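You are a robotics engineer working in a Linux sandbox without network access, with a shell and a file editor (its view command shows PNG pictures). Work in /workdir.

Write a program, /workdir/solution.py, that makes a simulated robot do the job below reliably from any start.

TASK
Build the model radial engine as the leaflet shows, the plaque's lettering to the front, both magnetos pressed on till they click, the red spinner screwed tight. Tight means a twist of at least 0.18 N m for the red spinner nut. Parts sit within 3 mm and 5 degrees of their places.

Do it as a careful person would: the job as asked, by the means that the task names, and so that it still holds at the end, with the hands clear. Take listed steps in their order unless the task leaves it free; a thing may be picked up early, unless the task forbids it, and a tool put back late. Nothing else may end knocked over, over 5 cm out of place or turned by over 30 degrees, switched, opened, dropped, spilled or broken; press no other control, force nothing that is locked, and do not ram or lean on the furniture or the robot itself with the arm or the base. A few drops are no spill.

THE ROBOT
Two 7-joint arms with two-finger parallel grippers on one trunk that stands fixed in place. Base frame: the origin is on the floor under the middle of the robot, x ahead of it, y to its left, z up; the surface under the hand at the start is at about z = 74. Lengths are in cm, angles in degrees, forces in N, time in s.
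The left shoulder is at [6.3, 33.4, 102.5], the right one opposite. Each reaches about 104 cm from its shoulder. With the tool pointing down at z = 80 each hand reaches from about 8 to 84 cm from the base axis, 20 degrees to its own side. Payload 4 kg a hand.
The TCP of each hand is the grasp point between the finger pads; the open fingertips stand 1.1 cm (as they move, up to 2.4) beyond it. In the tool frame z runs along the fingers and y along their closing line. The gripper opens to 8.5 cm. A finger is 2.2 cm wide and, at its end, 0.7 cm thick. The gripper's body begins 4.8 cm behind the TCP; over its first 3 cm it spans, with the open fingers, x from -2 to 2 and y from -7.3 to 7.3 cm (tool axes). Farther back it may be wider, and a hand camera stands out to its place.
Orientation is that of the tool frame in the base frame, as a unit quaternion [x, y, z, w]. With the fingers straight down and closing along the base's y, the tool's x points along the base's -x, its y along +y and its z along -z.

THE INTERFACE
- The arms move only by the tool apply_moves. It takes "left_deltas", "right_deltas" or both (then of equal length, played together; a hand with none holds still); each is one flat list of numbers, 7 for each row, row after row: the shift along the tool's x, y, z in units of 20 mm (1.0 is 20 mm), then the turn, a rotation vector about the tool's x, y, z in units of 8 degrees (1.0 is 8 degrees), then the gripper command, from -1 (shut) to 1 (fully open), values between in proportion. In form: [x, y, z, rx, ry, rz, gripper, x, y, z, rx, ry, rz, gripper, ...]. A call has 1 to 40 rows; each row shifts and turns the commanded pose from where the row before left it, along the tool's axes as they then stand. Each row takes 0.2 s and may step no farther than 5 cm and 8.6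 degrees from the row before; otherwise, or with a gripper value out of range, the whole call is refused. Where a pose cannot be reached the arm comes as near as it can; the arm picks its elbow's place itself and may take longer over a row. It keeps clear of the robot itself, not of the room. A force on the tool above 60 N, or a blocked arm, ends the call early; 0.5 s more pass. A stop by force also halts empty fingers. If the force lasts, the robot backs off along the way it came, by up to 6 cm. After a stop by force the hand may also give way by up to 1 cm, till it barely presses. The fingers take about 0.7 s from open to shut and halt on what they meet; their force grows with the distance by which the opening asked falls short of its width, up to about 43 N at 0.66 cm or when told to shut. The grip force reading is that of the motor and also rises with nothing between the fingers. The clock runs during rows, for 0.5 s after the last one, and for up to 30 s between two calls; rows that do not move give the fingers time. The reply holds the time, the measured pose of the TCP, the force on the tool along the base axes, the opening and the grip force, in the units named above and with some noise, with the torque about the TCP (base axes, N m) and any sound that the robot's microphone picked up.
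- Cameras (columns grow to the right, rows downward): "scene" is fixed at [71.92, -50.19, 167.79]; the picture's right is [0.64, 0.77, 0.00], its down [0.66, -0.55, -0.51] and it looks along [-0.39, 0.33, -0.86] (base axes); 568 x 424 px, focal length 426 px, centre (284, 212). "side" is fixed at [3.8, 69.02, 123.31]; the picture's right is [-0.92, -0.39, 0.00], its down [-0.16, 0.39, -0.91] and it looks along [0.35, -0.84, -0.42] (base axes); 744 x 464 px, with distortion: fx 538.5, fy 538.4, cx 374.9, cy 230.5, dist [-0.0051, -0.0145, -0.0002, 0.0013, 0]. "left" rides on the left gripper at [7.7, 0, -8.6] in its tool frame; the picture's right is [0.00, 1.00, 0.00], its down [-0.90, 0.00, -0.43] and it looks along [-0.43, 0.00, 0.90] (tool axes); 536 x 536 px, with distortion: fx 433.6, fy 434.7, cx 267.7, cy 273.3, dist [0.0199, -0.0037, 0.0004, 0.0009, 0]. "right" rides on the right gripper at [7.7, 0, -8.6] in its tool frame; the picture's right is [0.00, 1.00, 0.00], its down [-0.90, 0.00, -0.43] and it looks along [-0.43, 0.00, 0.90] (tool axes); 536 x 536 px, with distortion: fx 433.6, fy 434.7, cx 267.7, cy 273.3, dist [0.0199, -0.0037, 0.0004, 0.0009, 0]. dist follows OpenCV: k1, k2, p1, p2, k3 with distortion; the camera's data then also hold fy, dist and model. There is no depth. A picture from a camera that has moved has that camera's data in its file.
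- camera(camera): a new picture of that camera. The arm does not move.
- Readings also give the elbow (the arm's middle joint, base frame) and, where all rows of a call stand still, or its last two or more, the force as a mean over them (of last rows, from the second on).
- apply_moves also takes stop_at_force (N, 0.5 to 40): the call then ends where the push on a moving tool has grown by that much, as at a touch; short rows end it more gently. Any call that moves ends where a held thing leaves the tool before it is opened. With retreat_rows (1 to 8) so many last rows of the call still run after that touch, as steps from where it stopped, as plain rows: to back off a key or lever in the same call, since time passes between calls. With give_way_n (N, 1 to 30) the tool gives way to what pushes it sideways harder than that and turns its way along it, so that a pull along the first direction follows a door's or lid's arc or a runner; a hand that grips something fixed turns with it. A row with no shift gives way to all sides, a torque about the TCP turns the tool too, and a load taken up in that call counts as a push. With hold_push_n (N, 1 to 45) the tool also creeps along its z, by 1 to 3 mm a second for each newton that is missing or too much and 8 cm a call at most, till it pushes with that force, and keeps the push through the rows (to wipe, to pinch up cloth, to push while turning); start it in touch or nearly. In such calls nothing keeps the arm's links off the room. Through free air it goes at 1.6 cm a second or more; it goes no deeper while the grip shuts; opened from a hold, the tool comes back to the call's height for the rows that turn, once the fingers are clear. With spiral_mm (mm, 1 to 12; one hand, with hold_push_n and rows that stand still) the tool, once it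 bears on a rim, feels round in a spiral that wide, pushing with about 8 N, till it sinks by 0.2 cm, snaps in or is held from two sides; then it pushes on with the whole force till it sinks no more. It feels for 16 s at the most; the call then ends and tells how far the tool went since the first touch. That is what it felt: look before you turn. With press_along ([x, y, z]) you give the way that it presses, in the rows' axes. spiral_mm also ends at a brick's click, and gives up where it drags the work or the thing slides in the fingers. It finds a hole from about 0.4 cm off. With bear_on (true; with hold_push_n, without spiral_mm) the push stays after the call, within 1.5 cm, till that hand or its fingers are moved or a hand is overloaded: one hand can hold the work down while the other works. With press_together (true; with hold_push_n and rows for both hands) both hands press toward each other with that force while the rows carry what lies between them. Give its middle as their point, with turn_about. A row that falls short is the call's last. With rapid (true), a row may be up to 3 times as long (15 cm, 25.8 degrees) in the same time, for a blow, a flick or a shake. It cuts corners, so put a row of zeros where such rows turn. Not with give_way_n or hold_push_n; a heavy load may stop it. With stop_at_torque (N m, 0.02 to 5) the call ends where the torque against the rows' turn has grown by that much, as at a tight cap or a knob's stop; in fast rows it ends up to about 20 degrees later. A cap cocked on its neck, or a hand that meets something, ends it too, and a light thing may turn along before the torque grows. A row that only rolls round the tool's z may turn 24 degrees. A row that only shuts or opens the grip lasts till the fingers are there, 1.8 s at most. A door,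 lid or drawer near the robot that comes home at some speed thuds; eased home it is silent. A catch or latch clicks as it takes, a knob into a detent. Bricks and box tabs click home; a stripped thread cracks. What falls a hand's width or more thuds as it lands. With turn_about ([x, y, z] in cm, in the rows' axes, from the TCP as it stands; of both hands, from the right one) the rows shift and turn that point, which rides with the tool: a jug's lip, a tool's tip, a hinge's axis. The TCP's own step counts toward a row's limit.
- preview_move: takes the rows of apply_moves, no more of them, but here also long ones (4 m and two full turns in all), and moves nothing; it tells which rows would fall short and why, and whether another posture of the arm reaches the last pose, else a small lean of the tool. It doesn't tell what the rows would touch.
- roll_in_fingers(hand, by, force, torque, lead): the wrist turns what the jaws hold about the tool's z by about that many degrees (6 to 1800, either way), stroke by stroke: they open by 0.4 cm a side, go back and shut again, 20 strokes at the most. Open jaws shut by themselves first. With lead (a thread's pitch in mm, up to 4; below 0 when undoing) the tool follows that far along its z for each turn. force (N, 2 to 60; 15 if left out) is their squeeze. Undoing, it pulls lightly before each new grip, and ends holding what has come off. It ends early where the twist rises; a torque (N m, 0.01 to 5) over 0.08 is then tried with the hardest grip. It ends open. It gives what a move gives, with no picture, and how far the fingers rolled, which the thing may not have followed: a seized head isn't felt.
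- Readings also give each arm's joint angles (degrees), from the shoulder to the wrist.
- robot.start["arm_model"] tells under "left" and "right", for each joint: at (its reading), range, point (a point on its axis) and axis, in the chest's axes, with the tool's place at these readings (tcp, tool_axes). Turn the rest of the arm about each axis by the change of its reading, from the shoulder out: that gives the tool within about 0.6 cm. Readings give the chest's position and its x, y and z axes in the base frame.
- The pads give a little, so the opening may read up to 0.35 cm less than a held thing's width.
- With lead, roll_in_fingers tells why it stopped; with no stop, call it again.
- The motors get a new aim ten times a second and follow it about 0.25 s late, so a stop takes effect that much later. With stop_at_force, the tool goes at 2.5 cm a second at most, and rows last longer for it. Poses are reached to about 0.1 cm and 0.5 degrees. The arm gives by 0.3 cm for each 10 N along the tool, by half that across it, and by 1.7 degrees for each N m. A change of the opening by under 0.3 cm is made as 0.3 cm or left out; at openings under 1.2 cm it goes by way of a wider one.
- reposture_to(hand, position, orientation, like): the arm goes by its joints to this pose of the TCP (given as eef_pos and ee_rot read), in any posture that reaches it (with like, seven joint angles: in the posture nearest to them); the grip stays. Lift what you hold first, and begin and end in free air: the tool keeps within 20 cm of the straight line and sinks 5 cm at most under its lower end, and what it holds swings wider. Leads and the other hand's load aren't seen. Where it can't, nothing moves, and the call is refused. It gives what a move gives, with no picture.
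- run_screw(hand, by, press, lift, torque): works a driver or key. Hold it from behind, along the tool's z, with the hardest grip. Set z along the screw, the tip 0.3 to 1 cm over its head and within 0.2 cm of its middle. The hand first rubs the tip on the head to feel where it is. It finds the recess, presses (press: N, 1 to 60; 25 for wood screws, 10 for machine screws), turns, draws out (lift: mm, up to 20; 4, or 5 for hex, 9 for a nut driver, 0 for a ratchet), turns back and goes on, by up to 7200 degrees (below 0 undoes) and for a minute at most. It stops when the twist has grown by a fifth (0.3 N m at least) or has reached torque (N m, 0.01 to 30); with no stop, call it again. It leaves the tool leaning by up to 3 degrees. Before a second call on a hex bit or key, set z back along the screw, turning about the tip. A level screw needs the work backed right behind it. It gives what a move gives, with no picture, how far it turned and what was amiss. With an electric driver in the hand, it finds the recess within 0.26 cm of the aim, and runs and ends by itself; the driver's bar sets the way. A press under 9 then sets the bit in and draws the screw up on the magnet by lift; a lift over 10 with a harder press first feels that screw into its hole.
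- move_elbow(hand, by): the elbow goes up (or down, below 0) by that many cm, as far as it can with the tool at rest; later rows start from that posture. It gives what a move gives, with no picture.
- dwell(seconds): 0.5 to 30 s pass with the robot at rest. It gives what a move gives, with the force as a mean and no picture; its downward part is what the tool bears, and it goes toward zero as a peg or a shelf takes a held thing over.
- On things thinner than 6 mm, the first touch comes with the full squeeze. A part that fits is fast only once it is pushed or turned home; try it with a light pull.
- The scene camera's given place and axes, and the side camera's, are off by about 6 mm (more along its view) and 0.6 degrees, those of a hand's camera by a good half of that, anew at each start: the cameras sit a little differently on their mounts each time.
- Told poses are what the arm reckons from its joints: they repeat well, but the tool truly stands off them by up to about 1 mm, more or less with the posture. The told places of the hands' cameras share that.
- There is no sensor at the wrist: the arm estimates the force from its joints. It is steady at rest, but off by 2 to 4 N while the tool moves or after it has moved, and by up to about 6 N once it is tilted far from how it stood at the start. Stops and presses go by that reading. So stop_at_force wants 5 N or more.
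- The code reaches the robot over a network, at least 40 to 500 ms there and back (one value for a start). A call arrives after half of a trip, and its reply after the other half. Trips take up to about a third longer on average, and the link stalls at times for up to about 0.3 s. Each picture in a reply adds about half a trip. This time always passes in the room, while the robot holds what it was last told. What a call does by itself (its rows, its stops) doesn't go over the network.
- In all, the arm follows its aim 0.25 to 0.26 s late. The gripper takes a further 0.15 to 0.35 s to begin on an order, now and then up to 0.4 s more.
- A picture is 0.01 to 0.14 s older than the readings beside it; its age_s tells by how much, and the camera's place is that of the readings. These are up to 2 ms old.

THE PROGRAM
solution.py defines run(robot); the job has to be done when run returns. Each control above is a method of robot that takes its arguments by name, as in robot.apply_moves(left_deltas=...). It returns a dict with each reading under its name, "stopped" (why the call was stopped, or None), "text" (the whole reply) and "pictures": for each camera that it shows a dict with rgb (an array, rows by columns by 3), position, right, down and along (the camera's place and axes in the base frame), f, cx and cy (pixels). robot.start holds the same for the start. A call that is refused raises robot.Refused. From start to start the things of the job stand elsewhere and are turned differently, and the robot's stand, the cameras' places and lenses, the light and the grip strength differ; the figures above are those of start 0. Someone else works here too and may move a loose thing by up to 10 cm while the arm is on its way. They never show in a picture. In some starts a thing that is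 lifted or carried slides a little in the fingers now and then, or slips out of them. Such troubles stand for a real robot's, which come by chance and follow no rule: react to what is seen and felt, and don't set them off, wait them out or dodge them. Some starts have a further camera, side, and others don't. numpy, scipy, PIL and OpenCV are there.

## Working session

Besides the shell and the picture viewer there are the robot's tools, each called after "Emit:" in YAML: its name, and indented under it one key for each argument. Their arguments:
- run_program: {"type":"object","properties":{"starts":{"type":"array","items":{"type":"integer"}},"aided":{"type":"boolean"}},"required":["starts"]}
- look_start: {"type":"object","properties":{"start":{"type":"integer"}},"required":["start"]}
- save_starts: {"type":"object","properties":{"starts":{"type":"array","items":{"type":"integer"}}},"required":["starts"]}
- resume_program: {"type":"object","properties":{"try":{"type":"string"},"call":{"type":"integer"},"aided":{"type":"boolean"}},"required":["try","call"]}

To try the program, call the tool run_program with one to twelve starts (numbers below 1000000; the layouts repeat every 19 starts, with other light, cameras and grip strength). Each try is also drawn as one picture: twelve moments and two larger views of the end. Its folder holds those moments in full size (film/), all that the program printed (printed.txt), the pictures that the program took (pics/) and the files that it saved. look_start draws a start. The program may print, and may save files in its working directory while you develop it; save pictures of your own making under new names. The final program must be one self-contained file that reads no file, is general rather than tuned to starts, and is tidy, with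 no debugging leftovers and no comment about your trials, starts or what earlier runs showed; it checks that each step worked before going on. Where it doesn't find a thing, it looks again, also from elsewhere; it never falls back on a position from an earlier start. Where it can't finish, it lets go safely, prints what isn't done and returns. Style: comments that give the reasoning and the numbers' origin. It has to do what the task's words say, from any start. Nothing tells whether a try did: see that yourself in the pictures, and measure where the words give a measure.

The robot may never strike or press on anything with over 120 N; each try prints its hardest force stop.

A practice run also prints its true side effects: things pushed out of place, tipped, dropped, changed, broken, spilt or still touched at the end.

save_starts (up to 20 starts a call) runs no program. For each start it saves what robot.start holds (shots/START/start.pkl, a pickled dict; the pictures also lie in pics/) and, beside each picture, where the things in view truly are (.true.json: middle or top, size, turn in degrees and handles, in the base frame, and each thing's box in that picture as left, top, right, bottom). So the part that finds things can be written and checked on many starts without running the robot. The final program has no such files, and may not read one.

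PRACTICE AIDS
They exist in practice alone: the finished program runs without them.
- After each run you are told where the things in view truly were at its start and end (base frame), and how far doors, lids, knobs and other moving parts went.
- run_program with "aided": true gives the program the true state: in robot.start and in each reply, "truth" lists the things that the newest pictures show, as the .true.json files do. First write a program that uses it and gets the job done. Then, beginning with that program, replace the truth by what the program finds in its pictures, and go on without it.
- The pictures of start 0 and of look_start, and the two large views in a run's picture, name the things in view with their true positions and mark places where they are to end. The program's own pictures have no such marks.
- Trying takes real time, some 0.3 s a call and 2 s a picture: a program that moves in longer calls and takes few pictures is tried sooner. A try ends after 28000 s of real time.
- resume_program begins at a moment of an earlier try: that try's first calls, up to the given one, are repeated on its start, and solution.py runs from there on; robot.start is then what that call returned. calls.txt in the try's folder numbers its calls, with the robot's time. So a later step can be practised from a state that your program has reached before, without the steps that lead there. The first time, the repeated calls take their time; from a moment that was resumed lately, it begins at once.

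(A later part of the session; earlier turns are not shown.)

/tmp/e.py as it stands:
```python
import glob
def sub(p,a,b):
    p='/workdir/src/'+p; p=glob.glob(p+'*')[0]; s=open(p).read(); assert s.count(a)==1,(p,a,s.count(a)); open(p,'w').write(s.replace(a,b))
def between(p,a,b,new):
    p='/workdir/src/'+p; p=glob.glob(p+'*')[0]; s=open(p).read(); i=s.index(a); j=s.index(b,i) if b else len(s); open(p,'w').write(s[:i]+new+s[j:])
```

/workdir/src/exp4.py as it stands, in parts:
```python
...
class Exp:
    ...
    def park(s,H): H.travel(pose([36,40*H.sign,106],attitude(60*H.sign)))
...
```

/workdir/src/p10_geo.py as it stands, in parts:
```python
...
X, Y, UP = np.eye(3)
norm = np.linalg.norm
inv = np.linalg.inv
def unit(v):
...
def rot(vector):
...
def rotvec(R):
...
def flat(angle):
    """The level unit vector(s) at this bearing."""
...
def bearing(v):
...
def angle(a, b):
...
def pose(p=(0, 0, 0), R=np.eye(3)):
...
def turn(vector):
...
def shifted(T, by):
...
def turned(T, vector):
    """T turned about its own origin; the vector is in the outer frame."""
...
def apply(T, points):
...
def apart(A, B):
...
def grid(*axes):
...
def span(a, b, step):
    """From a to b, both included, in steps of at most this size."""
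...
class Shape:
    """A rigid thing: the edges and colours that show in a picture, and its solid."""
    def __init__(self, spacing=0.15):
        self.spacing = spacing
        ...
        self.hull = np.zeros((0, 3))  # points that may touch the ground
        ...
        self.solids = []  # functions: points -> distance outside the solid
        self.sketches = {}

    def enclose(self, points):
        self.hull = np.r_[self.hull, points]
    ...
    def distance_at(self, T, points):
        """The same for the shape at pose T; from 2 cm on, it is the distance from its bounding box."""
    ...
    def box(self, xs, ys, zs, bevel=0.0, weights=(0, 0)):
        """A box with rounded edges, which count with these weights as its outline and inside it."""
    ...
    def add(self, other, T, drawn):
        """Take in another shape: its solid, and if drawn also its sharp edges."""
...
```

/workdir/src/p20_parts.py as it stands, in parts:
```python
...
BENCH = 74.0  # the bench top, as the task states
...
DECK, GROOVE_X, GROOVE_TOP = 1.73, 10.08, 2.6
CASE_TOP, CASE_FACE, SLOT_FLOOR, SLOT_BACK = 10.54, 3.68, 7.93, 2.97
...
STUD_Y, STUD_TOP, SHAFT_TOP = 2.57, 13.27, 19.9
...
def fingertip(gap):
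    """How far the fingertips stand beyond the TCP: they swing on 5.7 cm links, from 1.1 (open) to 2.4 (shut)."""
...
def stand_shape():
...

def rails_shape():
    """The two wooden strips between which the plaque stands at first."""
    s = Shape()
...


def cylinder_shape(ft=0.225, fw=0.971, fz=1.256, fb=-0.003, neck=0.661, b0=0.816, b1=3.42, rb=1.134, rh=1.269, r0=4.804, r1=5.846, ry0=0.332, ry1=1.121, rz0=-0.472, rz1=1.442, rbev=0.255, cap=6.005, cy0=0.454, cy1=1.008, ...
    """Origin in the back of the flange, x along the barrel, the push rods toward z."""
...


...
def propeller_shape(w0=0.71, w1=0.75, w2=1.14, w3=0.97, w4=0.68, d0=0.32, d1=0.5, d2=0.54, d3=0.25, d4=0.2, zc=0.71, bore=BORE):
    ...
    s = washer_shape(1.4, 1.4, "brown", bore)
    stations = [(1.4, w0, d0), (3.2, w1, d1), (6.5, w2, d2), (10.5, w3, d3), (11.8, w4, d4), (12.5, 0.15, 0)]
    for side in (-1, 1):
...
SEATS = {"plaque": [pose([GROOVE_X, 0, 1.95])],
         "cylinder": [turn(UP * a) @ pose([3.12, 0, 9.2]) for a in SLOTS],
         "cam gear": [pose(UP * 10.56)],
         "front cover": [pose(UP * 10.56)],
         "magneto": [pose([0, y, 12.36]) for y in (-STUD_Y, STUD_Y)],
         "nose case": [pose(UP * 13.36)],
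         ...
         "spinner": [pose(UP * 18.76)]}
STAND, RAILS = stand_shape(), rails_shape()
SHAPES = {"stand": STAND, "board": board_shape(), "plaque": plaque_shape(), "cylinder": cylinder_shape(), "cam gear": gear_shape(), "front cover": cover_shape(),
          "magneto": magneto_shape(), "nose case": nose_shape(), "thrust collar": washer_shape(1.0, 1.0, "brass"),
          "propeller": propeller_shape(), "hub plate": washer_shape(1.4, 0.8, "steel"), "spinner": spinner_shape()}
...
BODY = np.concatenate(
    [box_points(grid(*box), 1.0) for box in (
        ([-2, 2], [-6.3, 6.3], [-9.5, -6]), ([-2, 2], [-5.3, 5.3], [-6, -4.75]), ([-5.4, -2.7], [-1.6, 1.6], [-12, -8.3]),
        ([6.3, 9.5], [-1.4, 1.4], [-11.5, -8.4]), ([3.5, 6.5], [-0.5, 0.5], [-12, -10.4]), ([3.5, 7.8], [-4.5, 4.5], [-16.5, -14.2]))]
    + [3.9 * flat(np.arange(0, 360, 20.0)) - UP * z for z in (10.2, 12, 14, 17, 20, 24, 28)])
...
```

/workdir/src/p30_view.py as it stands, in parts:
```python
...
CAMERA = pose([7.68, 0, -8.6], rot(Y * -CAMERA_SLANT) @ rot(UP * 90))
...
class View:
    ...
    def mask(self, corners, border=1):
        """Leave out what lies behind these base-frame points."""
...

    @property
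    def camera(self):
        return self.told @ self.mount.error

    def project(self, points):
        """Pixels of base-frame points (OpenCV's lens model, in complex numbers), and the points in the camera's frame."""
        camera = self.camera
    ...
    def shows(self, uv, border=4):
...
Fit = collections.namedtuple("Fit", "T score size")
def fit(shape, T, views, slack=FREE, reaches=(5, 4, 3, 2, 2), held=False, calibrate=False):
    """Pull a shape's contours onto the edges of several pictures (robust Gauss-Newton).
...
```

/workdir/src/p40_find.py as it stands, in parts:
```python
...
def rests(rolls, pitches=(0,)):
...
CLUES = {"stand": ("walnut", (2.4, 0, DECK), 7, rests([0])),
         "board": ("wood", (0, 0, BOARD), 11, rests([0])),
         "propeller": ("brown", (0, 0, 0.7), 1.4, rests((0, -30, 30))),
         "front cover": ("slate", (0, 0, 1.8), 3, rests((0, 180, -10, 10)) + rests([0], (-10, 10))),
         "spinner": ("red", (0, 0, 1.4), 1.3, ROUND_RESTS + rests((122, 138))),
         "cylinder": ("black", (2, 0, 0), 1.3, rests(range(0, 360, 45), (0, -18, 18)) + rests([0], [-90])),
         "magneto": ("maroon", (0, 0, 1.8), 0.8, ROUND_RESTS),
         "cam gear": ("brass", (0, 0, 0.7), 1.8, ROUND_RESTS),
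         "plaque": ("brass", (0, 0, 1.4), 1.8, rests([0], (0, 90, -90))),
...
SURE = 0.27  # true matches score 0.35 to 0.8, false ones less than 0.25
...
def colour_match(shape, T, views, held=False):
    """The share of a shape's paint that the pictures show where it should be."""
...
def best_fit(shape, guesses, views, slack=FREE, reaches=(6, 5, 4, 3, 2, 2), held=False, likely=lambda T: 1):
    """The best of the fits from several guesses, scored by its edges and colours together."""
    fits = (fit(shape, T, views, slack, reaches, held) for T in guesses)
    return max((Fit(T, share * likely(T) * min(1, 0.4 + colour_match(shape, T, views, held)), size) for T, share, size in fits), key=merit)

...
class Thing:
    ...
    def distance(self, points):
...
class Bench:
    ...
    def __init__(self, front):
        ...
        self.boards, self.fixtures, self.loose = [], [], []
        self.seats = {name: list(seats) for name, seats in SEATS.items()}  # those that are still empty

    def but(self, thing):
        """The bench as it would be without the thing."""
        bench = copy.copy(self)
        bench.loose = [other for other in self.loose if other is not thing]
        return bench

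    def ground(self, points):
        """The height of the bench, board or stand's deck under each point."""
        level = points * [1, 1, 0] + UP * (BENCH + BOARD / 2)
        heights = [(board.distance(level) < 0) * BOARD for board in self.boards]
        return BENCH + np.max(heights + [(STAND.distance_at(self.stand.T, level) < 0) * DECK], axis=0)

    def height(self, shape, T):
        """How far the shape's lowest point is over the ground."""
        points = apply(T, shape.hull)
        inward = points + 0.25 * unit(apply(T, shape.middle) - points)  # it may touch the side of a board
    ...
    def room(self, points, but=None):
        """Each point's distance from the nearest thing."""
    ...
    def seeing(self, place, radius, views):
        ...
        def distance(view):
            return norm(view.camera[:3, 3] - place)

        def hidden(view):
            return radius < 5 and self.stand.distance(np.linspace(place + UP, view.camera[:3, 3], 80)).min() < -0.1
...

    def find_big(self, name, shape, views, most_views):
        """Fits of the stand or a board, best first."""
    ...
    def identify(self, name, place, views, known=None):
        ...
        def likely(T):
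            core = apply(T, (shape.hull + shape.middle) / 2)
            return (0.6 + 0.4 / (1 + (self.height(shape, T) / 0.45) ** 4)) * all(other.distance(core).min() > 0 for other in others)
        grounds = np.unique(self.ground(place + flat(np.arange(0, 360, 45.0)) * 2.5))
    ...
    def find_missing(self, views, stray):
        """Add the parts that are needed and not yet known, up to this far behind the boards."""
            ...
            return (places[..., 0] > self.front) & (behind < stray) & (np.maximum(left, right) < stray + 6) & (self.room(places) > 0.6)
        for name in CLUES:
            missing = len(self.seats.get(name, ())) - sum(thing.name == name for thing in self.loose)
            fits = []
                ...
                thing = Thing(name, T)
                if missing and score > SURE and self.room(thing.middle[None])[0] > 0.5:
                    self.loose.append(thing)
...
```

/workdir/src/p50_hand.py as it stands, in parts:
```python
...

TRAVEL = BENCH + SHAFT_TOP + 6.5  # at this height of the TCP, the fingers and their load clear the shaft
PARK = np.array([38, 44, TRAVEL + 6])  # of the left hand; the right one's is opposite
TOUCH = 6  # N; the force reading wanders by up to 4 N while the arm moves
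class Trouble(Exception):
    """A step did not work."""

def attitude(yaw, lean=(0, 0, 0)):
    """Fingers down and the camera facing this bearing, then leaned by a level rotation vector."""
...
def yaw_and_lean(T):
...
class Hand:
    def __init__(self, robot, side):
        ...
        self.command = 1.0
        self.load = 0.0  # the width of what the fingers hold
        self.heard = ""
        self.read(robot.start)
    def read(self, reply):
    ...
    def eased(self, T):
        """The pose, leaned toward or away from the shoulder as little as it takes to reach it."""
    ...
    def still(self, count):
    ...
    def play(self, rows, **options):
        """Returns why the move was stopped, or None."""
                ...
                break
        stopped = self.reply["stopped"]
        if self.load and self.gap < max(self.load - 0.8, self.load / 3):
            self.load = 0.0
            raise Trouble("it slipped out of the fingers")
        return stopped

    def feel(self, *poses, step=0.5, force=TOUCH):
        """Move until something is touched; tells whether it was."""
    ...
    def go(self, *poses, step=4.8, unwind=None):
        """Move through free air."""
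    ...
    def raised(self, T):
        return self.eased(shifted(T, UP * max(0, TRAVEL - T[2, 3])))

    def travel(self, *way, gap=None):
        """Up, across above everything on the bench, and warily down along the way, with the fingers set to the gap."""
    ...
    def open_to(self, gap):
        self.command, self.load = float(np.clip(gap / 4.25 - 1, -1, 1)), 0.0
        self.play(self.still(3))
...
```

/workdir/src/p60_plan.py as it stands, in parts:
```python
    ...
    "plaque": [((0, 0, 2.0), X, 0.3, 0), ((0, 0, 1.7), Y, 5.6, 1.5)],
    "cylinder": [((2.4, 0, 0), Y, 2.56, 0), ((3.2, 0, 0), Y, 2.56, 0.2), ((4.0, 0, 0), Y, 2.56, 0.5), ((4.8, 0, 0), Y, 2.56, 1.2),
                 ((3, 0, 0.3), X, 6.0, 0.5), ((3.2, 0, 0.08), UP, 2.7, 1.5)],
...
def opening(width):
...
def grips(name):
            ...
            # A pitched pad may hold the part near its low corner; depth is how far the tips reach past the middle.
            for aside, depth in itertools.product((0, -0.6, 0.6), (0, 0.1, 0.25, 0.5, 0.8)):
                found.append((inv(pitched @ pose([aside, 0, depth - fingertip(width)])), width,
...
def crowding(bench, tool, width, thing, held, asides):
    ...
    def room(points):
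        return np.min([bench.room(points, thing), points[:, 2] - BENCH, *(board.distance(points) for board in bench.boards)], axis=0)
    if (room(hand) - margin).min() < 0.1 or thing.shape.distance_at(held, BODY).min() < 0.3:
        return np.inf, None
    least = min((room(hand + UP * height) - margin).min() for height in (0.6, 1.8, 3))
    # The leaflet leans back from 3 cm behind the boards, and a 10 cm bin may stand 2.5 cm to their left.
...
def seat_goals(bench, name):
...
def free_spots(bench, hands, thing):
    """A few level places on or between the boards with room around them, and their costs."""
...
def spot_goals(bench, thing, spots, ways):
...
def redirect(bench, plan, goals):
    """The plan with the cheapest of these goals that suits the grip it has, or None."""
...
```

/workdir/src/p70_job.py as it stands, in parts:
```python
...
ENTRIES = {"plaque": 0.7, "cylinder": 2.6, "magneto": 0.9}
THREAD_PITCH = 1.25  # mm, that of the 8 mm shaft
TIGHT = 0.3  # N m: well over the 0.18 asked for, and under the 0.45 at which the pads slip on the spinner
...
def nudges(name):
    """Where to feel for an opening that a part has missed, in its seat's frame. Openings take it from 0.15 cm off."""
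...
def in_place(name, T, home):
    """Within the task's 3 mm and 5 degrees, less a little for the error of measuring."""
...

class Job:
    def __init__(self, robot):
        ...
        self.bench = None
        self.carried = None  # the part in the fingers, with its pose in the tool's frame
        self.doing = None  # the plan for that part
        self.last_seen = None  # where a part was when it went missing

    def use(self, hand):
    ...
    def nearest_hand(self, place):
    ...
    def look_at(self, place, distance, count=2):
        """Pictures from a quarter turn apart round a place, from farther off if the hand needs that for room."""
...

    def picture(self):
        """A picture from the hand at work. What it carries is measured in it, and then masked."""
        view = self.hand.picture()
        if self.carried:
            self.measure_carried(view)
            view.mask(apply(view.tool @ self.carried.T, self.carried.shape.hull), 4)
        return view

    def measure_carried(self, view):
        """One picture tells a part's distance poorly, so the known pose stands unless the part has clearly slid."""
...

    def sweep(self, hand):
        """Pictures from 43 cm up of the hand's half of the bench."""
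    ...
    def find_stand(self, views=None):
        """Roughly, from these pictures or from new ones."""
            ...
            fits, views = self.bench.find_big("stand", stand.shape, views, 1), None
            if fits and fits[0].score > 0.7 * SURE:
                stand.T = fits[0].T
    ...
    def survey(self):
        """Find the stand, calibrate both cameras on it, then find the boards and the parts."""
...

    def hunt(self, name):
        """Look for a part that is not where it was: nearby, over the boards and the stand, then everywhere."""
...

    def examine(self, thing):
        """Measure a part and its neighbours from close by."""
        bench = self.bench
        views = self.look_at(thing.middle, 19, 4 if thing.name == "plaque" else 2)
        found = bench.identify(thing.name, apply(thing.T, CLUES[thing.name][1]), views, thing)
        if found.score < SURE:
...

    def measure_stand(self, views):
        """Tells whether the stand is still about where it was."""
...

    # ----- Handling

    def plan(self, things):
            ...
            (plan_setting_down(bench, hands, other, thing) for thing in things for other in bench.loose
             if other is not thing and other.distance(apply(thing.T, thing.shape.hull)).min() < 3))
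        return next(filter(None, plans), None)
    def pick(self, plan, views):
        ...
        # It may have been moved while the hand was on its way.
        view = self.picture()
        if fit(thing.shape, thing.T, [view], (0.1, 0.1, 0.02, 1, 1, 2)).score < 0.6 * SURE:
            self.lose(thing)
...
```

View /workdir/v/a.png

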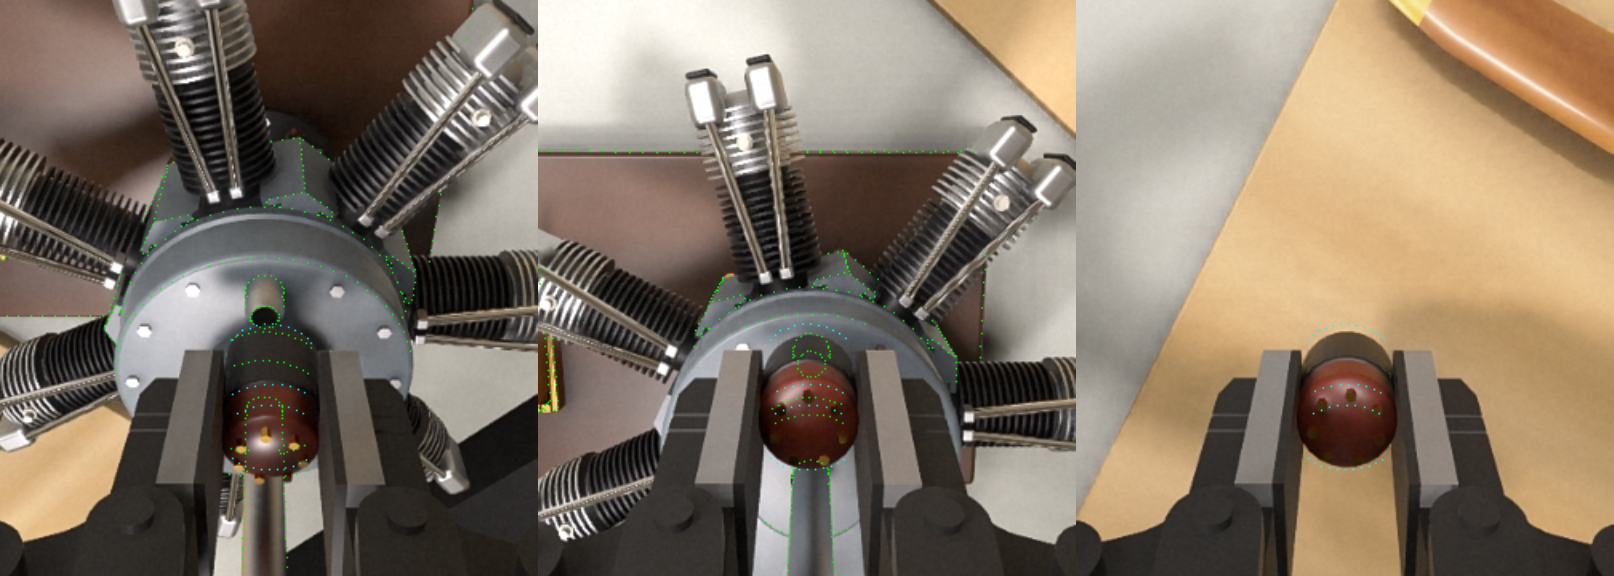

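```bash
cd /workdir; cp -r src /tmp/src_017; cat > /tmp/a.py <<'E'
exec(open('/tmp/e.py').read())
# ---- view
sub('p30','''    @property
    def camera(self):''','''    def without(self, hulls):
        """The same view with these convex things left out."""
        view = copy.copy(self)
        view.free, view._cues = self.free.copy(), {}
        for corners in hulls:
            view.mask(corners)
        return view

    @property
    def camera(self):''')
# ---- parts
sub('p20','''STAND, RAILS = stand_shape(), rails_shape()
''','''STAND, RAILS = stand_shape(), plain_box([-0.75, 0.75], [-1.9, 1.9], [0, 0.9])  # the plaque starts between two rails
BLADES = plain_box([-1.2, 1.2], [-12.5, 12.5], [-1, 1.25])  # the room that the hands leave the fitted propeller
''')
between('p20','def rails_shape','def cylinder_shape','''def plain_box(xs, ys, zs):
    s = Shape()
    s.box(xs, ys, zs)
    return s


def drum(radius, low, high):
    """Corners round an upright cylinder."""
    return np.concatenate([flat(np.arange(0, 360, 30.0)) * radius + UP * z for z in span(low, high, 2)])


''')
# ---- find
sub('p40','''        self.seats = {name: list(seats) for name, seats in SEATS.items()}  # those that are still empty
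''','''        self.seats = {name: list(seats) for name, seats in SEATS.items()}  # those that are still empty
        self.overhead = [drum(1.5, 3, 6.5), drum(4.1, 7, CASE_TOP)]  # what may hide a loose part, in the stand's frame
        self.phantoms = []  # places where a close look did not bear out a far one

    def fill(self, name, seat):
        """Note that a part is on this seat."""
        shape = BLADES if name == "propeller" else SHAPES[name]
        self.seats[name] = [other for other in self.seats[name] if other is not seat]
        self.stand.shape.add(shape, seat, drawn=name != "cylinder")
        if seat[2, 3] > GROOVE_TOP:
            self.overhead.append(apply(seat, shape.hull))

    def unobstructed(self, views, height=BENCH):
        """The views less the parts of the engine that may hide a thing at this height."""
        hulls = [drum(0.42, np.clip(height - BENCH, CASE_TOP, SHAFT_TOP), SHAFT_TOP)] + self.overhead * bool(height < BENCH + 7)
        return [view.without(apply(self.stand.T, hull) for hull in hulls) for view in views]
''')
between('p40','        def hidden(view):','    def find_big','''        return sorted((view for view in views if view.shows(view.project(place)[0], min(radius * view.focal[0] / distance(view), 90))),
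                      key=distance)[:3]

''')
sub('p40','''            return norm(view.camera[:3, 3] - place)

''','''            return norm(view.camera[:3, 3] - place)
''')
sub('p40','''            return (0.6 + 0.4 / (1 + (self.height(shape, T) / 0.45) ** 4)) * all(other.distance(core).min() > 0 for other in others)''',
'''            resting = 0.6 + 0.4 / (1 + (self.height(shape, T) / 0.45) ** 4) if T[2, 3] < BENCH + 7 else 1
            return resting * all(other.distance(core).min() > -0.1 for other in others)''')
sub('p40','''        for name in CLUES:
            missing =''','''        views = self.unobstructed(views)
        for name in CLUES:
            missing =''')
sub('p40','''                if missing and score > SURE and self.room''','''                doubt = 1 + 0.4 * any(norm(thing.middle - place) < 1.5 for place in self.phantoms)
                if missing and score > SURE * doubt and self.room''')
sub('p40','''    return max((Fit(T, share * likely(T) * min(1, 0.4 + colour_match(shape, T, views, held)), size) for T, share, size in fits), key=merit)''',
'''    return max((Fit(T, share * likely(T) * min(1, 0.4 + colour_match(shape, T, views, held)) / shape.crispness, size)
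                for T, share, size in fits), key=merit)''')
sub('p40','''    @property
    def tilt(self):''','''    @property
    def hull(self):
        return apply(self.T, self.shape.hull)

    @property
    def tilt(self):''')
sub('p10','''        self.sketches = {}

    def enclose''','''        self.crispness = 1.0  # how well its edges show, compared with those of most parts
        self.sketches = {}

    def enclose''')
sub('p20','''    stations = [''','''    s.crispness = 0.6  # rounded wood on wood
    stations = [''')
# ---- hand
sub('p50','''        self.load = 0.0  # the width of what the fingers hold
''','''        self.carried = None  # the part in the fingers, with its pose in the tool's frame
        self.load = 0.0  # its width
''')
sub('p50','''        stopped = self.reply["stopped"]
        if self.load and self.gap < max(self.load - 0.8, self.load / 3):
            self.load = 0.0
            raise Trouble("it slipped out of the fingers")
        return stopped
''','''        if self.carried and (self.gap < max(self.load - 0.8, self.load / 3) or "left the tool" in self.reply["text"]):
            self.carried = None
            raise Lost("it slipped out of the fingers", self.T[:3, 3])
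        return self.reply["stopped"]
''')
sub('p50','''def attitude(''','''class Lost(Trouble):
    """A part has gone missing near a place."""

    def __init__(self, why, place):
        super().__init__(why)
        self.place = place


def attitude(''')
sub('p50','''        return self.eased(shifted(T, UP * max(0, TRAVEL - T[2, 3])))''','''        low = apply(T, self.carried.hull)[:, 2].min() + 4.5 if self.carried else np.inf
        return self.eased(shifted(T, UP * max(0, TRAVEL - min(T[2, 3], low))))''')
sub('p50','''self.command, self.load = float(np.clip(gap / 4.25 - 1, -1, 1)), 0.0''','''self.command, self.carried = float(np.clip(gap / 4.25 - 1, -1, 1)), None''')
sub('p50','''the fingers and their load clear the shaft''','''what hangs 4.5 cm below it clears the shaft''')
# ---- plan
between('p60','''    "cylinder": [((2.4''','''    "cam gear"''','''    "cylinder": [((2.0, 0, 0), Y, 2.28, 0), ((2.2, 0, 0), Y, 2.28, 0.1), ((4.1, 0, 0), Y, 2.54, 1.2),  # fins, fins, head
                 ((3, 0, 0.3), X, 6.0, 0.5), ((2.3, 0, 0.15), UP, 2.58, 1.5)],
''')
sub('p60','''            for aside, depth in itertools.product((0, -0.6, 0.6), (0, 0.1, 0.25, 0.5, 0.8)):''','''            corners = [(-1.06, 0.04), (1.06, 0.04)] * (name == "plaque" and axis is Y)  # all that it offers when it lies flat
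            for aside, depth in [*itertools.product((0, -0.6, 0.6), (0, 0.1, 0.25, 0.5, 0.8)), *corners]:''')
sub('p60','''    if (room(hand) - margin).min() < 0.1 or thing.shape.distance_at(held, BODY).min() < 0.3:
        return np.inf, None
''','''    # A pad that catches the edge of a wider place holds the part at one point only.
    pads = grid(span(-1.22, 1.22, 0.5), [-width / 2, width / 2], fingertip(width) - span(0, 3.8, 0.2))
    if thing.shape.distance_at(held, pads).min() < -0.02 or thing.shape.distance_at(held, BODY).min() < 0.3:
        return np.inf, None
    if (room(hand) - margin).min() < 0.1:
        return np.inf, None
''')
sub('p60','''        return np.min([bench.room(points, thing), points[:, 2] - BENCH, *(board.distance(points) for board in bench.boards)], axis=0)''',
'''        ground = np.min([points[:, 2] - BENCH, *(board.distance(points) for board in bench.boards)], axis=0)
        return np.minimum(bench.room(points, thing), ground + 0.12 * (thing.name == "plaque"))''')
E
python3 /tmp/a.py
python3 - <<'E'
exec(open('/tmp/e.py').read())
import re
p='/workdir/src/p70_job.py'; s=open(p).read(); s=s.replace('self.carried','self.hand.carried'); open(p,'w').write(s)
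sub('p70','''        self.hand.carried = None  # the part in the fingers, with its pose in the tool's frame
        self.doing = None  # the plan for that part
        self.last_seen = None  # where a part was when it went missing
''','''        self.doing = None  # the plan for the part in the hand
''')
between('p70','    def picture(self):','    def sweep','''    def picture(self):
        """A picture from the hand at work. What it carries is measured in it, and then masked."""
        view, part = self.hand.picture(), self.hand.carried
        if part:
            follow_slide(part, self.bench.unobstructed([view], apply(view.tool, part.hull)[:, 2].max())[0])
            view.mask(apply(view.tool, part.hull), 4)
        return view

''')
sub('p70','class Job:','''def follow_slide(part, view):
    """Correct the pose of a part that may have slid or swung between the pads."""
    T, middle, down = part.T, part.middle, -part.T[:3, 2]
    guesses = [shifted(T, down * slide) for slide in (0, 0.35, 0.7, -0.35)]
    guesses += [pose(UP * 1.8) @ turn(Y * a) @ pose(-UP * 1.8) @ T for a in (-22, -11, 11, 22)]
    found = best_fit(part.shape, guesses, [view], (0.1, 0.05, 0.25, 1, 5, 2), (9, 7, 5, 4, 3, 2, 2), held=True,
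                     likely=lambda other: 1 - 0.1 * apart(other, T) - 0.004 * norm(rotvec(other @ inv(T))))
    if found.score < 0.8 * SURE:
        return
    # A picture places it to 0.2 mm across the line of sight, but only to 4 mm along it. So weigh
    # the picture against what is to be expected: that it stays within 0.5 mm, or slides down.
    moved, sight = apply(found.T, part.shape.middle) - middle, unit(middle - CAMERA[:3, 3])
    sunk = (moved - sight * (moved @ sight)) @ down > 0
    expected = 0.05 ** 2 * np.eye(3) + 0.25 ** 2 * np.outer(down, down) * sunk
    twist = rotvec(found.T @ inv(T))
    twist *= max(0, 1 - (5 / part.shape.radius / (norm(twist) + 1e-6)) ** 2)  # turns of under 1 mm at its rim are noise
    expected += np.radians(norm(twist)) ** 2 * np.eye(3)
    moved = expected @ np.linalg.solve(expected + 0.02 ** 2 * np.eye(3) + 0.4 ** 2 * np.outer(sight, sight), moved)
    part.T = pose(middle + moved, rot(twist)) @ pose(-middle) @ T


class Job:''')
sub('p70','stand.T[:3, 3] - flat(yaw) * 8 * bool(self.hand.carried), 48','stand.T[:3, 3] + flat(yaw) * 11 * bool(hand.carried), 48')
sub('p70','[hand] if self.hand.carried else','[hand] if hand.carried else')
sub('p70','fits[0].score > 0.7 * SURE','fits[0].score > SURE')
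between('p70','    def hunt(self','    def examine','''    def look_around(self, place):
        """Look for missing parts within about 20 cm of a place."""
        self.use(self.nearest_hand(place))
        views = self.look_at(np.array([*place[:2], BENCH]), 36, 4)
        self.bench.find_missing(views, 6)
        return views

    def hunt(self, name):
        """Look for a part over the boards and the stand, then all over the bench."""
        bench, views = self.bench, []
        for _ in range(3):
            if self.measure_stand([self.overview(bearing(bench.stand.T[:3, 3]))]):
                break
            self.find_stand()
        for area in [bench.stand, *bench.boards, None]:
            if area:
                views += self.look_around(area.T[:3, 3])
            else:
                bench.find_missing(views + [view for hand in self.hands for view in self.sweep(hand)], 20)
            if any(thing.name == name for thing in bench.loose):
                return
        raise Trouble("it is not to be seen")

    def lose(self, thing):
        self.bench.loose.remove(thing)
        self.bench.phantoms.append(thing.middle)
        raise Lost("it is no longer where it was", thing.middle)

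''')
sub('p70','''        views = self.look_at(thing.middle, 19, 4 if thing.name == "plaque" else 2)
''','''        hard_to_see = thing.name == "plaque" or norm((thing.T - bench.stand.T)[:2, 3]) < 12
        views = bench.unobstructed(self.look_at(thing.middle, 19, 4 if hard_to_see else 2), thing.hull[:, 2].max())
''')
between('p70','    def measure_stand','    # ----- Handling','''    def overview(self, yaw):
        """A picture with the camera nearly over the shaft, in which the fingers hide little of the stand."""
        place = self.bench.stand.T[:3, 3] + 4.5 * flat(yaw)
        self.hand.travel(self.hand.raised(pose(place, attitude(yaw))))
        return self.picture()

    def measure_stand(self, views):
        """Tells whether the stand is still about where it was."""
        stand = self.bench.stand

        def fitted(T):
            return fit(stand.shape, T, views, (1, 1, 0.02, 1e-3, 1e-3, 5), (12, 9, 6, 4, 3, 2, 2))
        found = fitted(stand.T)
        if found.score < 1.5 * SURE:
            found = max([found, *(fitted(shifted(stand.T, 1.2 * flat(a))) for a in range(0, 360, 45))], key=merit)
        if found.score > SURE:
            stand.T = found.T
        return found.score > SURE

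''')
sub('p70','other.distance(apply(thing.T, thing.shape.hull))','other.distance(thing.hull)')
between('p70','        view = self.picture()\n        if fit(thing.shape','','''        view = self.bench.unobstructed([self.picture()], thing.hull[:, 2].max())[0]
        found = fit(thing.shape, thing.T, [view], (0.1, 0.1, 0.02, 1, 1, 2))
        if found.score < 0.6 * SURE * thing.shape.crispness and found.size > 25:
            self.lose(thing)
        thing.T = fit(thing.shape, thing.T, [view, view] + views, (0.1, 0.1, 0.005, 0.1, 0.1, 2)).T
        if hand.feel(shifted(tool(), UP * 2.7), tool(), step=0.4) and apart(hand.T, tool()) > 0.25:
            raise Trouble("a finger landed on something")
        hand.command = -1.0
        hand.play(hand.still(4))
        if not -min(0.4, plan.width / 2) < hand.gap - plan.width < 0.18:
            raise Trouble("the fingers shut to %.1f cm" % hand.gap)
        held = inv(hand.T) @ thing.T @ plan.spin
        held[1, 3] = plan.held[1, 3]  # the pads centre it
        self.bench.loose.remove(thing)
        hand.carried, hand.load = Thing(thing.name, held), hand.gap
        hand.go(shifted(hand.T, UP * 3), shifted(hand.T, UP * 3 + plan.aside), step=1)

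    def let_go(self):
        hand = self.hand
        hand.open_to(opening(hand.gap))
        hand.go(shifted(hand.T, UP * 3), step=1)

    def set_down(self, goal):
        hand, part = self.hand, self.hand.carried
        hand.travel(shifted(goal, UP * 3) @ inv(part.T))
        self.picture()
        hand.feel(shifted(goal, UP) @ inv(part.T), shifted(goal, -UP * 0.1) @ inv(part.T), step=0.3)
        self.bench.loose.append(Thing(part.name, hand.T @ part.T))
        self.let_go()

    def bring(self):
        """Carry the part over the stand and measure that. Returns the part's goal in the stand's frame, and the picture."""
        bench, part = self.bench, self.hand.carried
        for _ in range(4):
            goal = inv(bench.stand.T) @ self.doing.goal
            view = self.overview(yaw_and_lean(self.doing.goal @ inv(part.T))[0])
            if self.measure_stand([view]):
                self.doing = self.doing._replace(goal=bench.stand.T @ goal)
                return goal, view
            self.find_stand()
            plan = redirect(bench, self.doing, seat_goals(bench, part.name))
            if not plan:
                raise Trouble("the stand has been moved, and this grip no longer suits it")
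            self.doing = plan
        raise Trouble("the stand cannot be measured")

    def insert(self):
        """Lower the carried part onto its seat, feeling for the opening. Returns its goal in the stand's frame."""
        hand, part, stand = self.hand, self.hand.carried, self.bench.stand
        entry = ENTRIES.get(part.name, SHAFT_TOP - self.doing.seat[2, 3])
        # The cover is hollow: the shaft meets its bore 1.5 cm above its foot.
        mouth = entry - 1.5 * (part.name == "front cover")

        def tool(height, twist=0):
            return stand.T @ goal @ pose(nudge + UP * height, rot(UP * twist)) @ inv(part.T)

        def height():
            return (hand.T @ part.T - stand.T @ goal)[2, 3]

        def gone_in():
            hand.go(tool(height()), tool(mouth + 0.45), step=1)
            hand.feel(tool(max(mouth - 0.8, -0.1)), step=0.07, force=TOUCH - 1)
            if part.name in ("plaque", "cylinder") and height() < mouth - 0.3:
                self.picture()  # caught on the rim, a long part may swing in the fingers before the arm feels it
            return height() < mouth - 0.3 and angle((hand.T @ part.T)[:3, 2], UP) < 6

        def came_to_rest():
            for twist in (0, 2.5, -2.5, 5, -5, 8, -8) if part.name == "front cover" else [0]:
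                if twist:  # its holes have missed the studs
                    hand.go(tool(height() + 0.2), tool(height() + 0.2, twist))
                if height() > 0.6:
                    hand.feel(tool(0.5, twist), step=0.25)
                touched = hand.feel(tool(-0.7, twist), step=0.1)
                if height() < 0.7:
                    return touched
            if part.name == "front cover":
                raise Trouble("it does not go over the studs")
            return True  # it binds, and will slide home once it is let go
        for k, nudge in enumerate(nudges(part.name)):
            if k % 4 == 0 or height() < 0.8:
                goal, overview = self.bring()
                hand.travel(tool(entry + 1.2))
            self.measure_stand([self.picture(), overview])
            if angle(part.T[:3, 2], self.doing.held[:3, 2]) > 9:
                raise Trouble("it has swung in the fingers")
            if gone_in() and (part.name in ("magneto", "spinner") or came_to_rest()):
                return goal
            hand.go(shifted(hand.T, UP * 1.2))
        raise Trouble("it does not go in")

    def press_home(self):
        """A magneto snaps onto its stud; push fits take up to 24 N."""
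        hand = self.hand
        for force in (14, 26):
            if "snap" not in hand.heard:
                hand.play(hand.still(10), hold_push_n=force, press_along=(-hand.T[2, :3]).tolist())
        if "snap" not in hand.heard:
            raise Trouble("it does not click")

    def screw(self, seat):
        """Run the spinner down its thread until the wrist feels the full twist, and see that it is home."""
        hand, shape, home = self.hand, self.hand.carried.shape, self.bench.stand.T @ seat
        above = (hand.T @ hand.carried.T - home)[2, 3]
        grip, torque, tight = shifted(hand.T, -UP * above), TIGHT, False
        hand.carried = None
        for _ in range(10):
            way = -1 if tight else 1  # tight before it is home, it has gone on askew: back it off
            reply = hand.read(self.robot.roll_in_fingers(hand=hand.side, by=240 + 600 * way, force=15, lead=way * THREAD_PITCH, torque=torque))
            hand.command, tight = hand.gap / 4.25 - 1, way > 0 and "rose to the torque" in reply["text"]
            guesses = [shifted(home, UP * z) for z in (above, max(above - 0.29 * way, 0))]
            above = (best_fit(shape, guesses, [self.picture()], (0.02, 0.02, 0.5, 0.01, 0.01, 0.01), (4, 3, 2, 2)).T - home)[2, 3]
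            if above < 0.25 and tight:
                hand.go(shifted(hand.T, UP * 4), step=1)
                return
            if above < 0.05:
                torque = 0.8 * TIGHT  # weak fingers may slip before they feel the full twist
            hand.go(shifted(grip, UP * above))
        raise Trouble("it does not come tight")

    def fit_on(self):
        hand, name = self.hand, self.hand.carried.name
        hand.heard = ""
        goal = self.insert()
        if name == "magneto":
            self.press_home()
        if name == "spinner":
            self.screw(goal)
        else:
            self.let_go()
            self.check_seated(name, goal)
        self.bench.fill(name, self.doing.seat)

    def check_seated(self, name, seat):
        """A glance from where the hand is; if that leaves a doubt, a proper look from three sides."""
        bench = self.bench
        part = Thing(name, bench.stand.T @ seat)
        top = part.hull[:, 2].max()
        if name != "plaque":  # which the hand sees only edge-on
            found = best_fit(part.shape, [part.T], bench.unobstructed([self.picture()], top), (0.3, 0.3, 1e-3, 0.5, 0.5, 5))
            if found.score > SURE and in_place(name, found.T, part.T):
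                return
        views = self.look_at(part.middle, 20, 3)
        self.measure_stand(views)
        home = bench.stand.T @ seat
        guesses = [shifted(home, UP * z) for z in span(0, 3, 0.4)] + [turned(home, UP * a) for a in (-12, -6, 6, 12)]
        found = best_fit(part.shape, guesses, bench.unobstructed(views, top), (0.5, 0.5, 1, 5, 5, 20))
        if found.score > 0.5 * SURE and in_place(name, found.T, home):
            return
        if found.score < SURE:
            raise Lost("it has fallen off", part.middle)
        bench.loose.append(Thing(name, found.T))
        raise Trouble("it is not down on its seat")

    def step(self, name):
        """One move toward fitting a part of this kind."""
        bench = self.bench
        things = sorted((thing for thing in bench.loose[::-1] if thing.name == name), key=lambda thing: thing.tilt // 40)
        if not things:
            return self.hunt(name)
        plan = self.plan(things)
        thing = plan.thing if plan else things[0]
        self.use(plan.hand if plan else self.nearest_hand(thing.middle))
        views = self.examine(thing)
        plan = self.plan([thing] if thing.name == name else things)
        if not plan:
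            raise Trouble("no way to grip it")
        if plan.hand is self.hand and plan.thing is thing:
            self.pick(plan, views)
            self.set_down(plan.goal) if plan.seat is None else self.fit_on()

    def recover(self):
        """Get the hand clear and empty: what it still holds is set down on a free spot."""
        hand, bench = self.hand, self.bench
        if not hand.carried:
            hand.open_to(opening(hand.gap))
        hand.feel(hand.raised(hand.T), force=20)
        if hand.carried:
            thing = self.doing.thing
            goals = spot_goals(bench, thing, free_spots(bench, self.hands, thing), rests([0]))
            plan = redirect(bench, self.doing._replace(held=hand.carried.T), goals) or redirect(bench, self.doing, goals)
            self.set_down(plan.goal if plan else thing.T @ self.doing.spin)

    def fit_one(self, name):
        """Step on, and mend what goes wrong, until one more part of this kind is on its seat."""
        empty, troubles, trouble = len(self.bench.seats[name]), collections.Counter(), None
        for _ in range(16):
            try:
                if trouble:
                    self.recover()
                if isinstance(trouble, Lost):
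                    self.look_around(trouble.place)
                trouble = None
                self.step(name)
            except Trouble as new:
                print("%s: %s" % (name, new))
                trouble = new
                troubles[str(new)] += 1
            if len(self.bench.seats[name]) < empty:
                return
            if troubles["it is not to be seen"] > 1 or troubles["no way to grip it"] > 3:
                break
        raise Trouble("the %s could not be fitted" % name)

    def build(self):
        self.survey()
        for name, seats in SEATS.items():
            for _ in seats:
                self.fit_one(name)


def run(robot):
    job = Job(robot)
    try:
        job.build()
        print("The engine is built.")
    except (Trouble, robot.Refused) as trouble:
        seats = job.bench.seats if job.bench else SEATS
        print("Stopped: %s. Not fitted: %s." % (trouble, ", ".join("%d %s" % (len(seats[n]), n) for n in seats if seats[n])))
        with contextlib.suppress(Trouble, robot.Refused):
            job.recover()
    with contextlib.suppress(Trouble, robot.Refused):
        job.hand.park()
''')
E
grep -n "19.62\|foot" src/exp4.py | head; sed -n 1,66p src/exp4.py | cut -c1-220 | tail -32
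```

```text
9:    return n,pose([*c[:2],t['foot_top_z'][0]],rot(UP*(t['yaw']-90)))
        P2,sc=fit(sh,P,V,(1,1,.1,.001,.001,10),(12,10,8,6,5,4,3,2,2)); print('==',name,'fit',d6(P,P2),round(sc,2)); P=P2
        T=tool(P); H.open_to(width+1.0)
        H.go(shifted(T,UP*4),rest=1); H.go(shifted(T,UP*3),rest=1); st=H.go(T,step=.5,rest=1,stop_at_force=8)
        H.command=-1.; H.play(H.still(4)); print('gap',H.gap,H.reply[H.side+'_grasp_force'],say(H))
        G=inv(H.T)@P; H.go(shifted(H.T,UP*3),step=1); print('lift',H.gap,say(H)); return G
    def put(s,H,name,G,seat,entry,free_yaw=None,short=0,push=None,release=True):
        sh=SHAPES[name]
        def tool(h):
            T=s.S[H]@shifted(seat,UP*h)
            if free_yaw is not None: T=turned(T,UP*wrap(free_yaw-yaw_and_lean(T@inv(G))[0]))
            return T@inv(G)
        st=H.travel(tool(entry+2)); st and print('travel',st); v=s.pic(H,'over '+name)
        S2,sc=fit(STAND,s.S[H],[v],(1,1,.05,.001,.001,5),(8,6,4,3,2,2)); print('stand',d6(s.S[H],S2),round(sc,2)); s.S[H]=S2
        G2,sc=fit(sh,G,[v],(.15,.1,.05,1,2,2),(8,6,5,4,3,2,2),held=True); print('held',G[:3,3],G2[:3,3],rotvec(G2@inv(G)),round(sc,2)); G=G2
        H.go(tool(entry+1),rest=1); H.go(tool(entry+.3),rest=1)
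        st=H.go(tool(short-.3*(short==0)),step=.3,stop_at_force=7); print('down',d6(s.S[H]@seat,H.T@G)[:3],say(H))
        if name not in ('spinner','magneto') and (H.T@G)[2,3]-(s.S[H]@seat)[2,3]>short+.4:
            H.play(H.still(10),hold_push_n=8,spiral_mm=4); print('spiral',d6(s.S[H]@seat,H.T@G)[:3],say(H))
        if push: H.play(H.still(10),hold_push_n=push); print('push',d6(s.S[H]@seat,H.T@G)[:3],say(H))
        s.pic(H,'seated '+name)
        if release:
            H.open_to(H.gap+1); print('open',say(H)); H.go(shifted(H.T,UP*(entry+3)),step=1.5,rest=1); v=s.pic(H,'after '+name)

def run(robot):
    e=Exp(robot); L,R=e.L,e.R; up=lambda z:pose(UP*z)
    e.S[R]=pose([34.623,-12.309,74.065],rot(UP*17.42)); R.mount.error=pose([-.2103,.510,.325],rot(np.degrees([-.00262,-.00467,.00081])))
    R.command=1.; R.go(shifted(R.T,UP*6))
    G=e.pick(R,'thrust collar',pose([30.1,-42.9,74.9]),2.,.25,yaw=0); e.put(R,'thrust collar',G,up(17.8),SHAFT_TOP-17.8,0)
    G=e.pick(R,'spinner',pose([26.6,-43.7,74.9]),2.8,.3,yaw=-27,pitch=8)
    T=pose([38,-37,75.05],attitude(-27))@turn(Y*8); P=pose([38,-37,75.05],(T@G)[:3,:3]); R.travel(shifted(P,UP*2)@inv(G)); R.go(P@inv(G),step=.3,stop_at_force=7); R.open_to(5); R.go(shifted(R.T,UP*4))
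    G=e.pick(R,'spinner',P,2.8,.3,yaw=0); e.put(R,'spinner',G,up(18.8),SHAFT_TOP-18.8,0,release=False)
    print(e.S[R],G,R.T)
```

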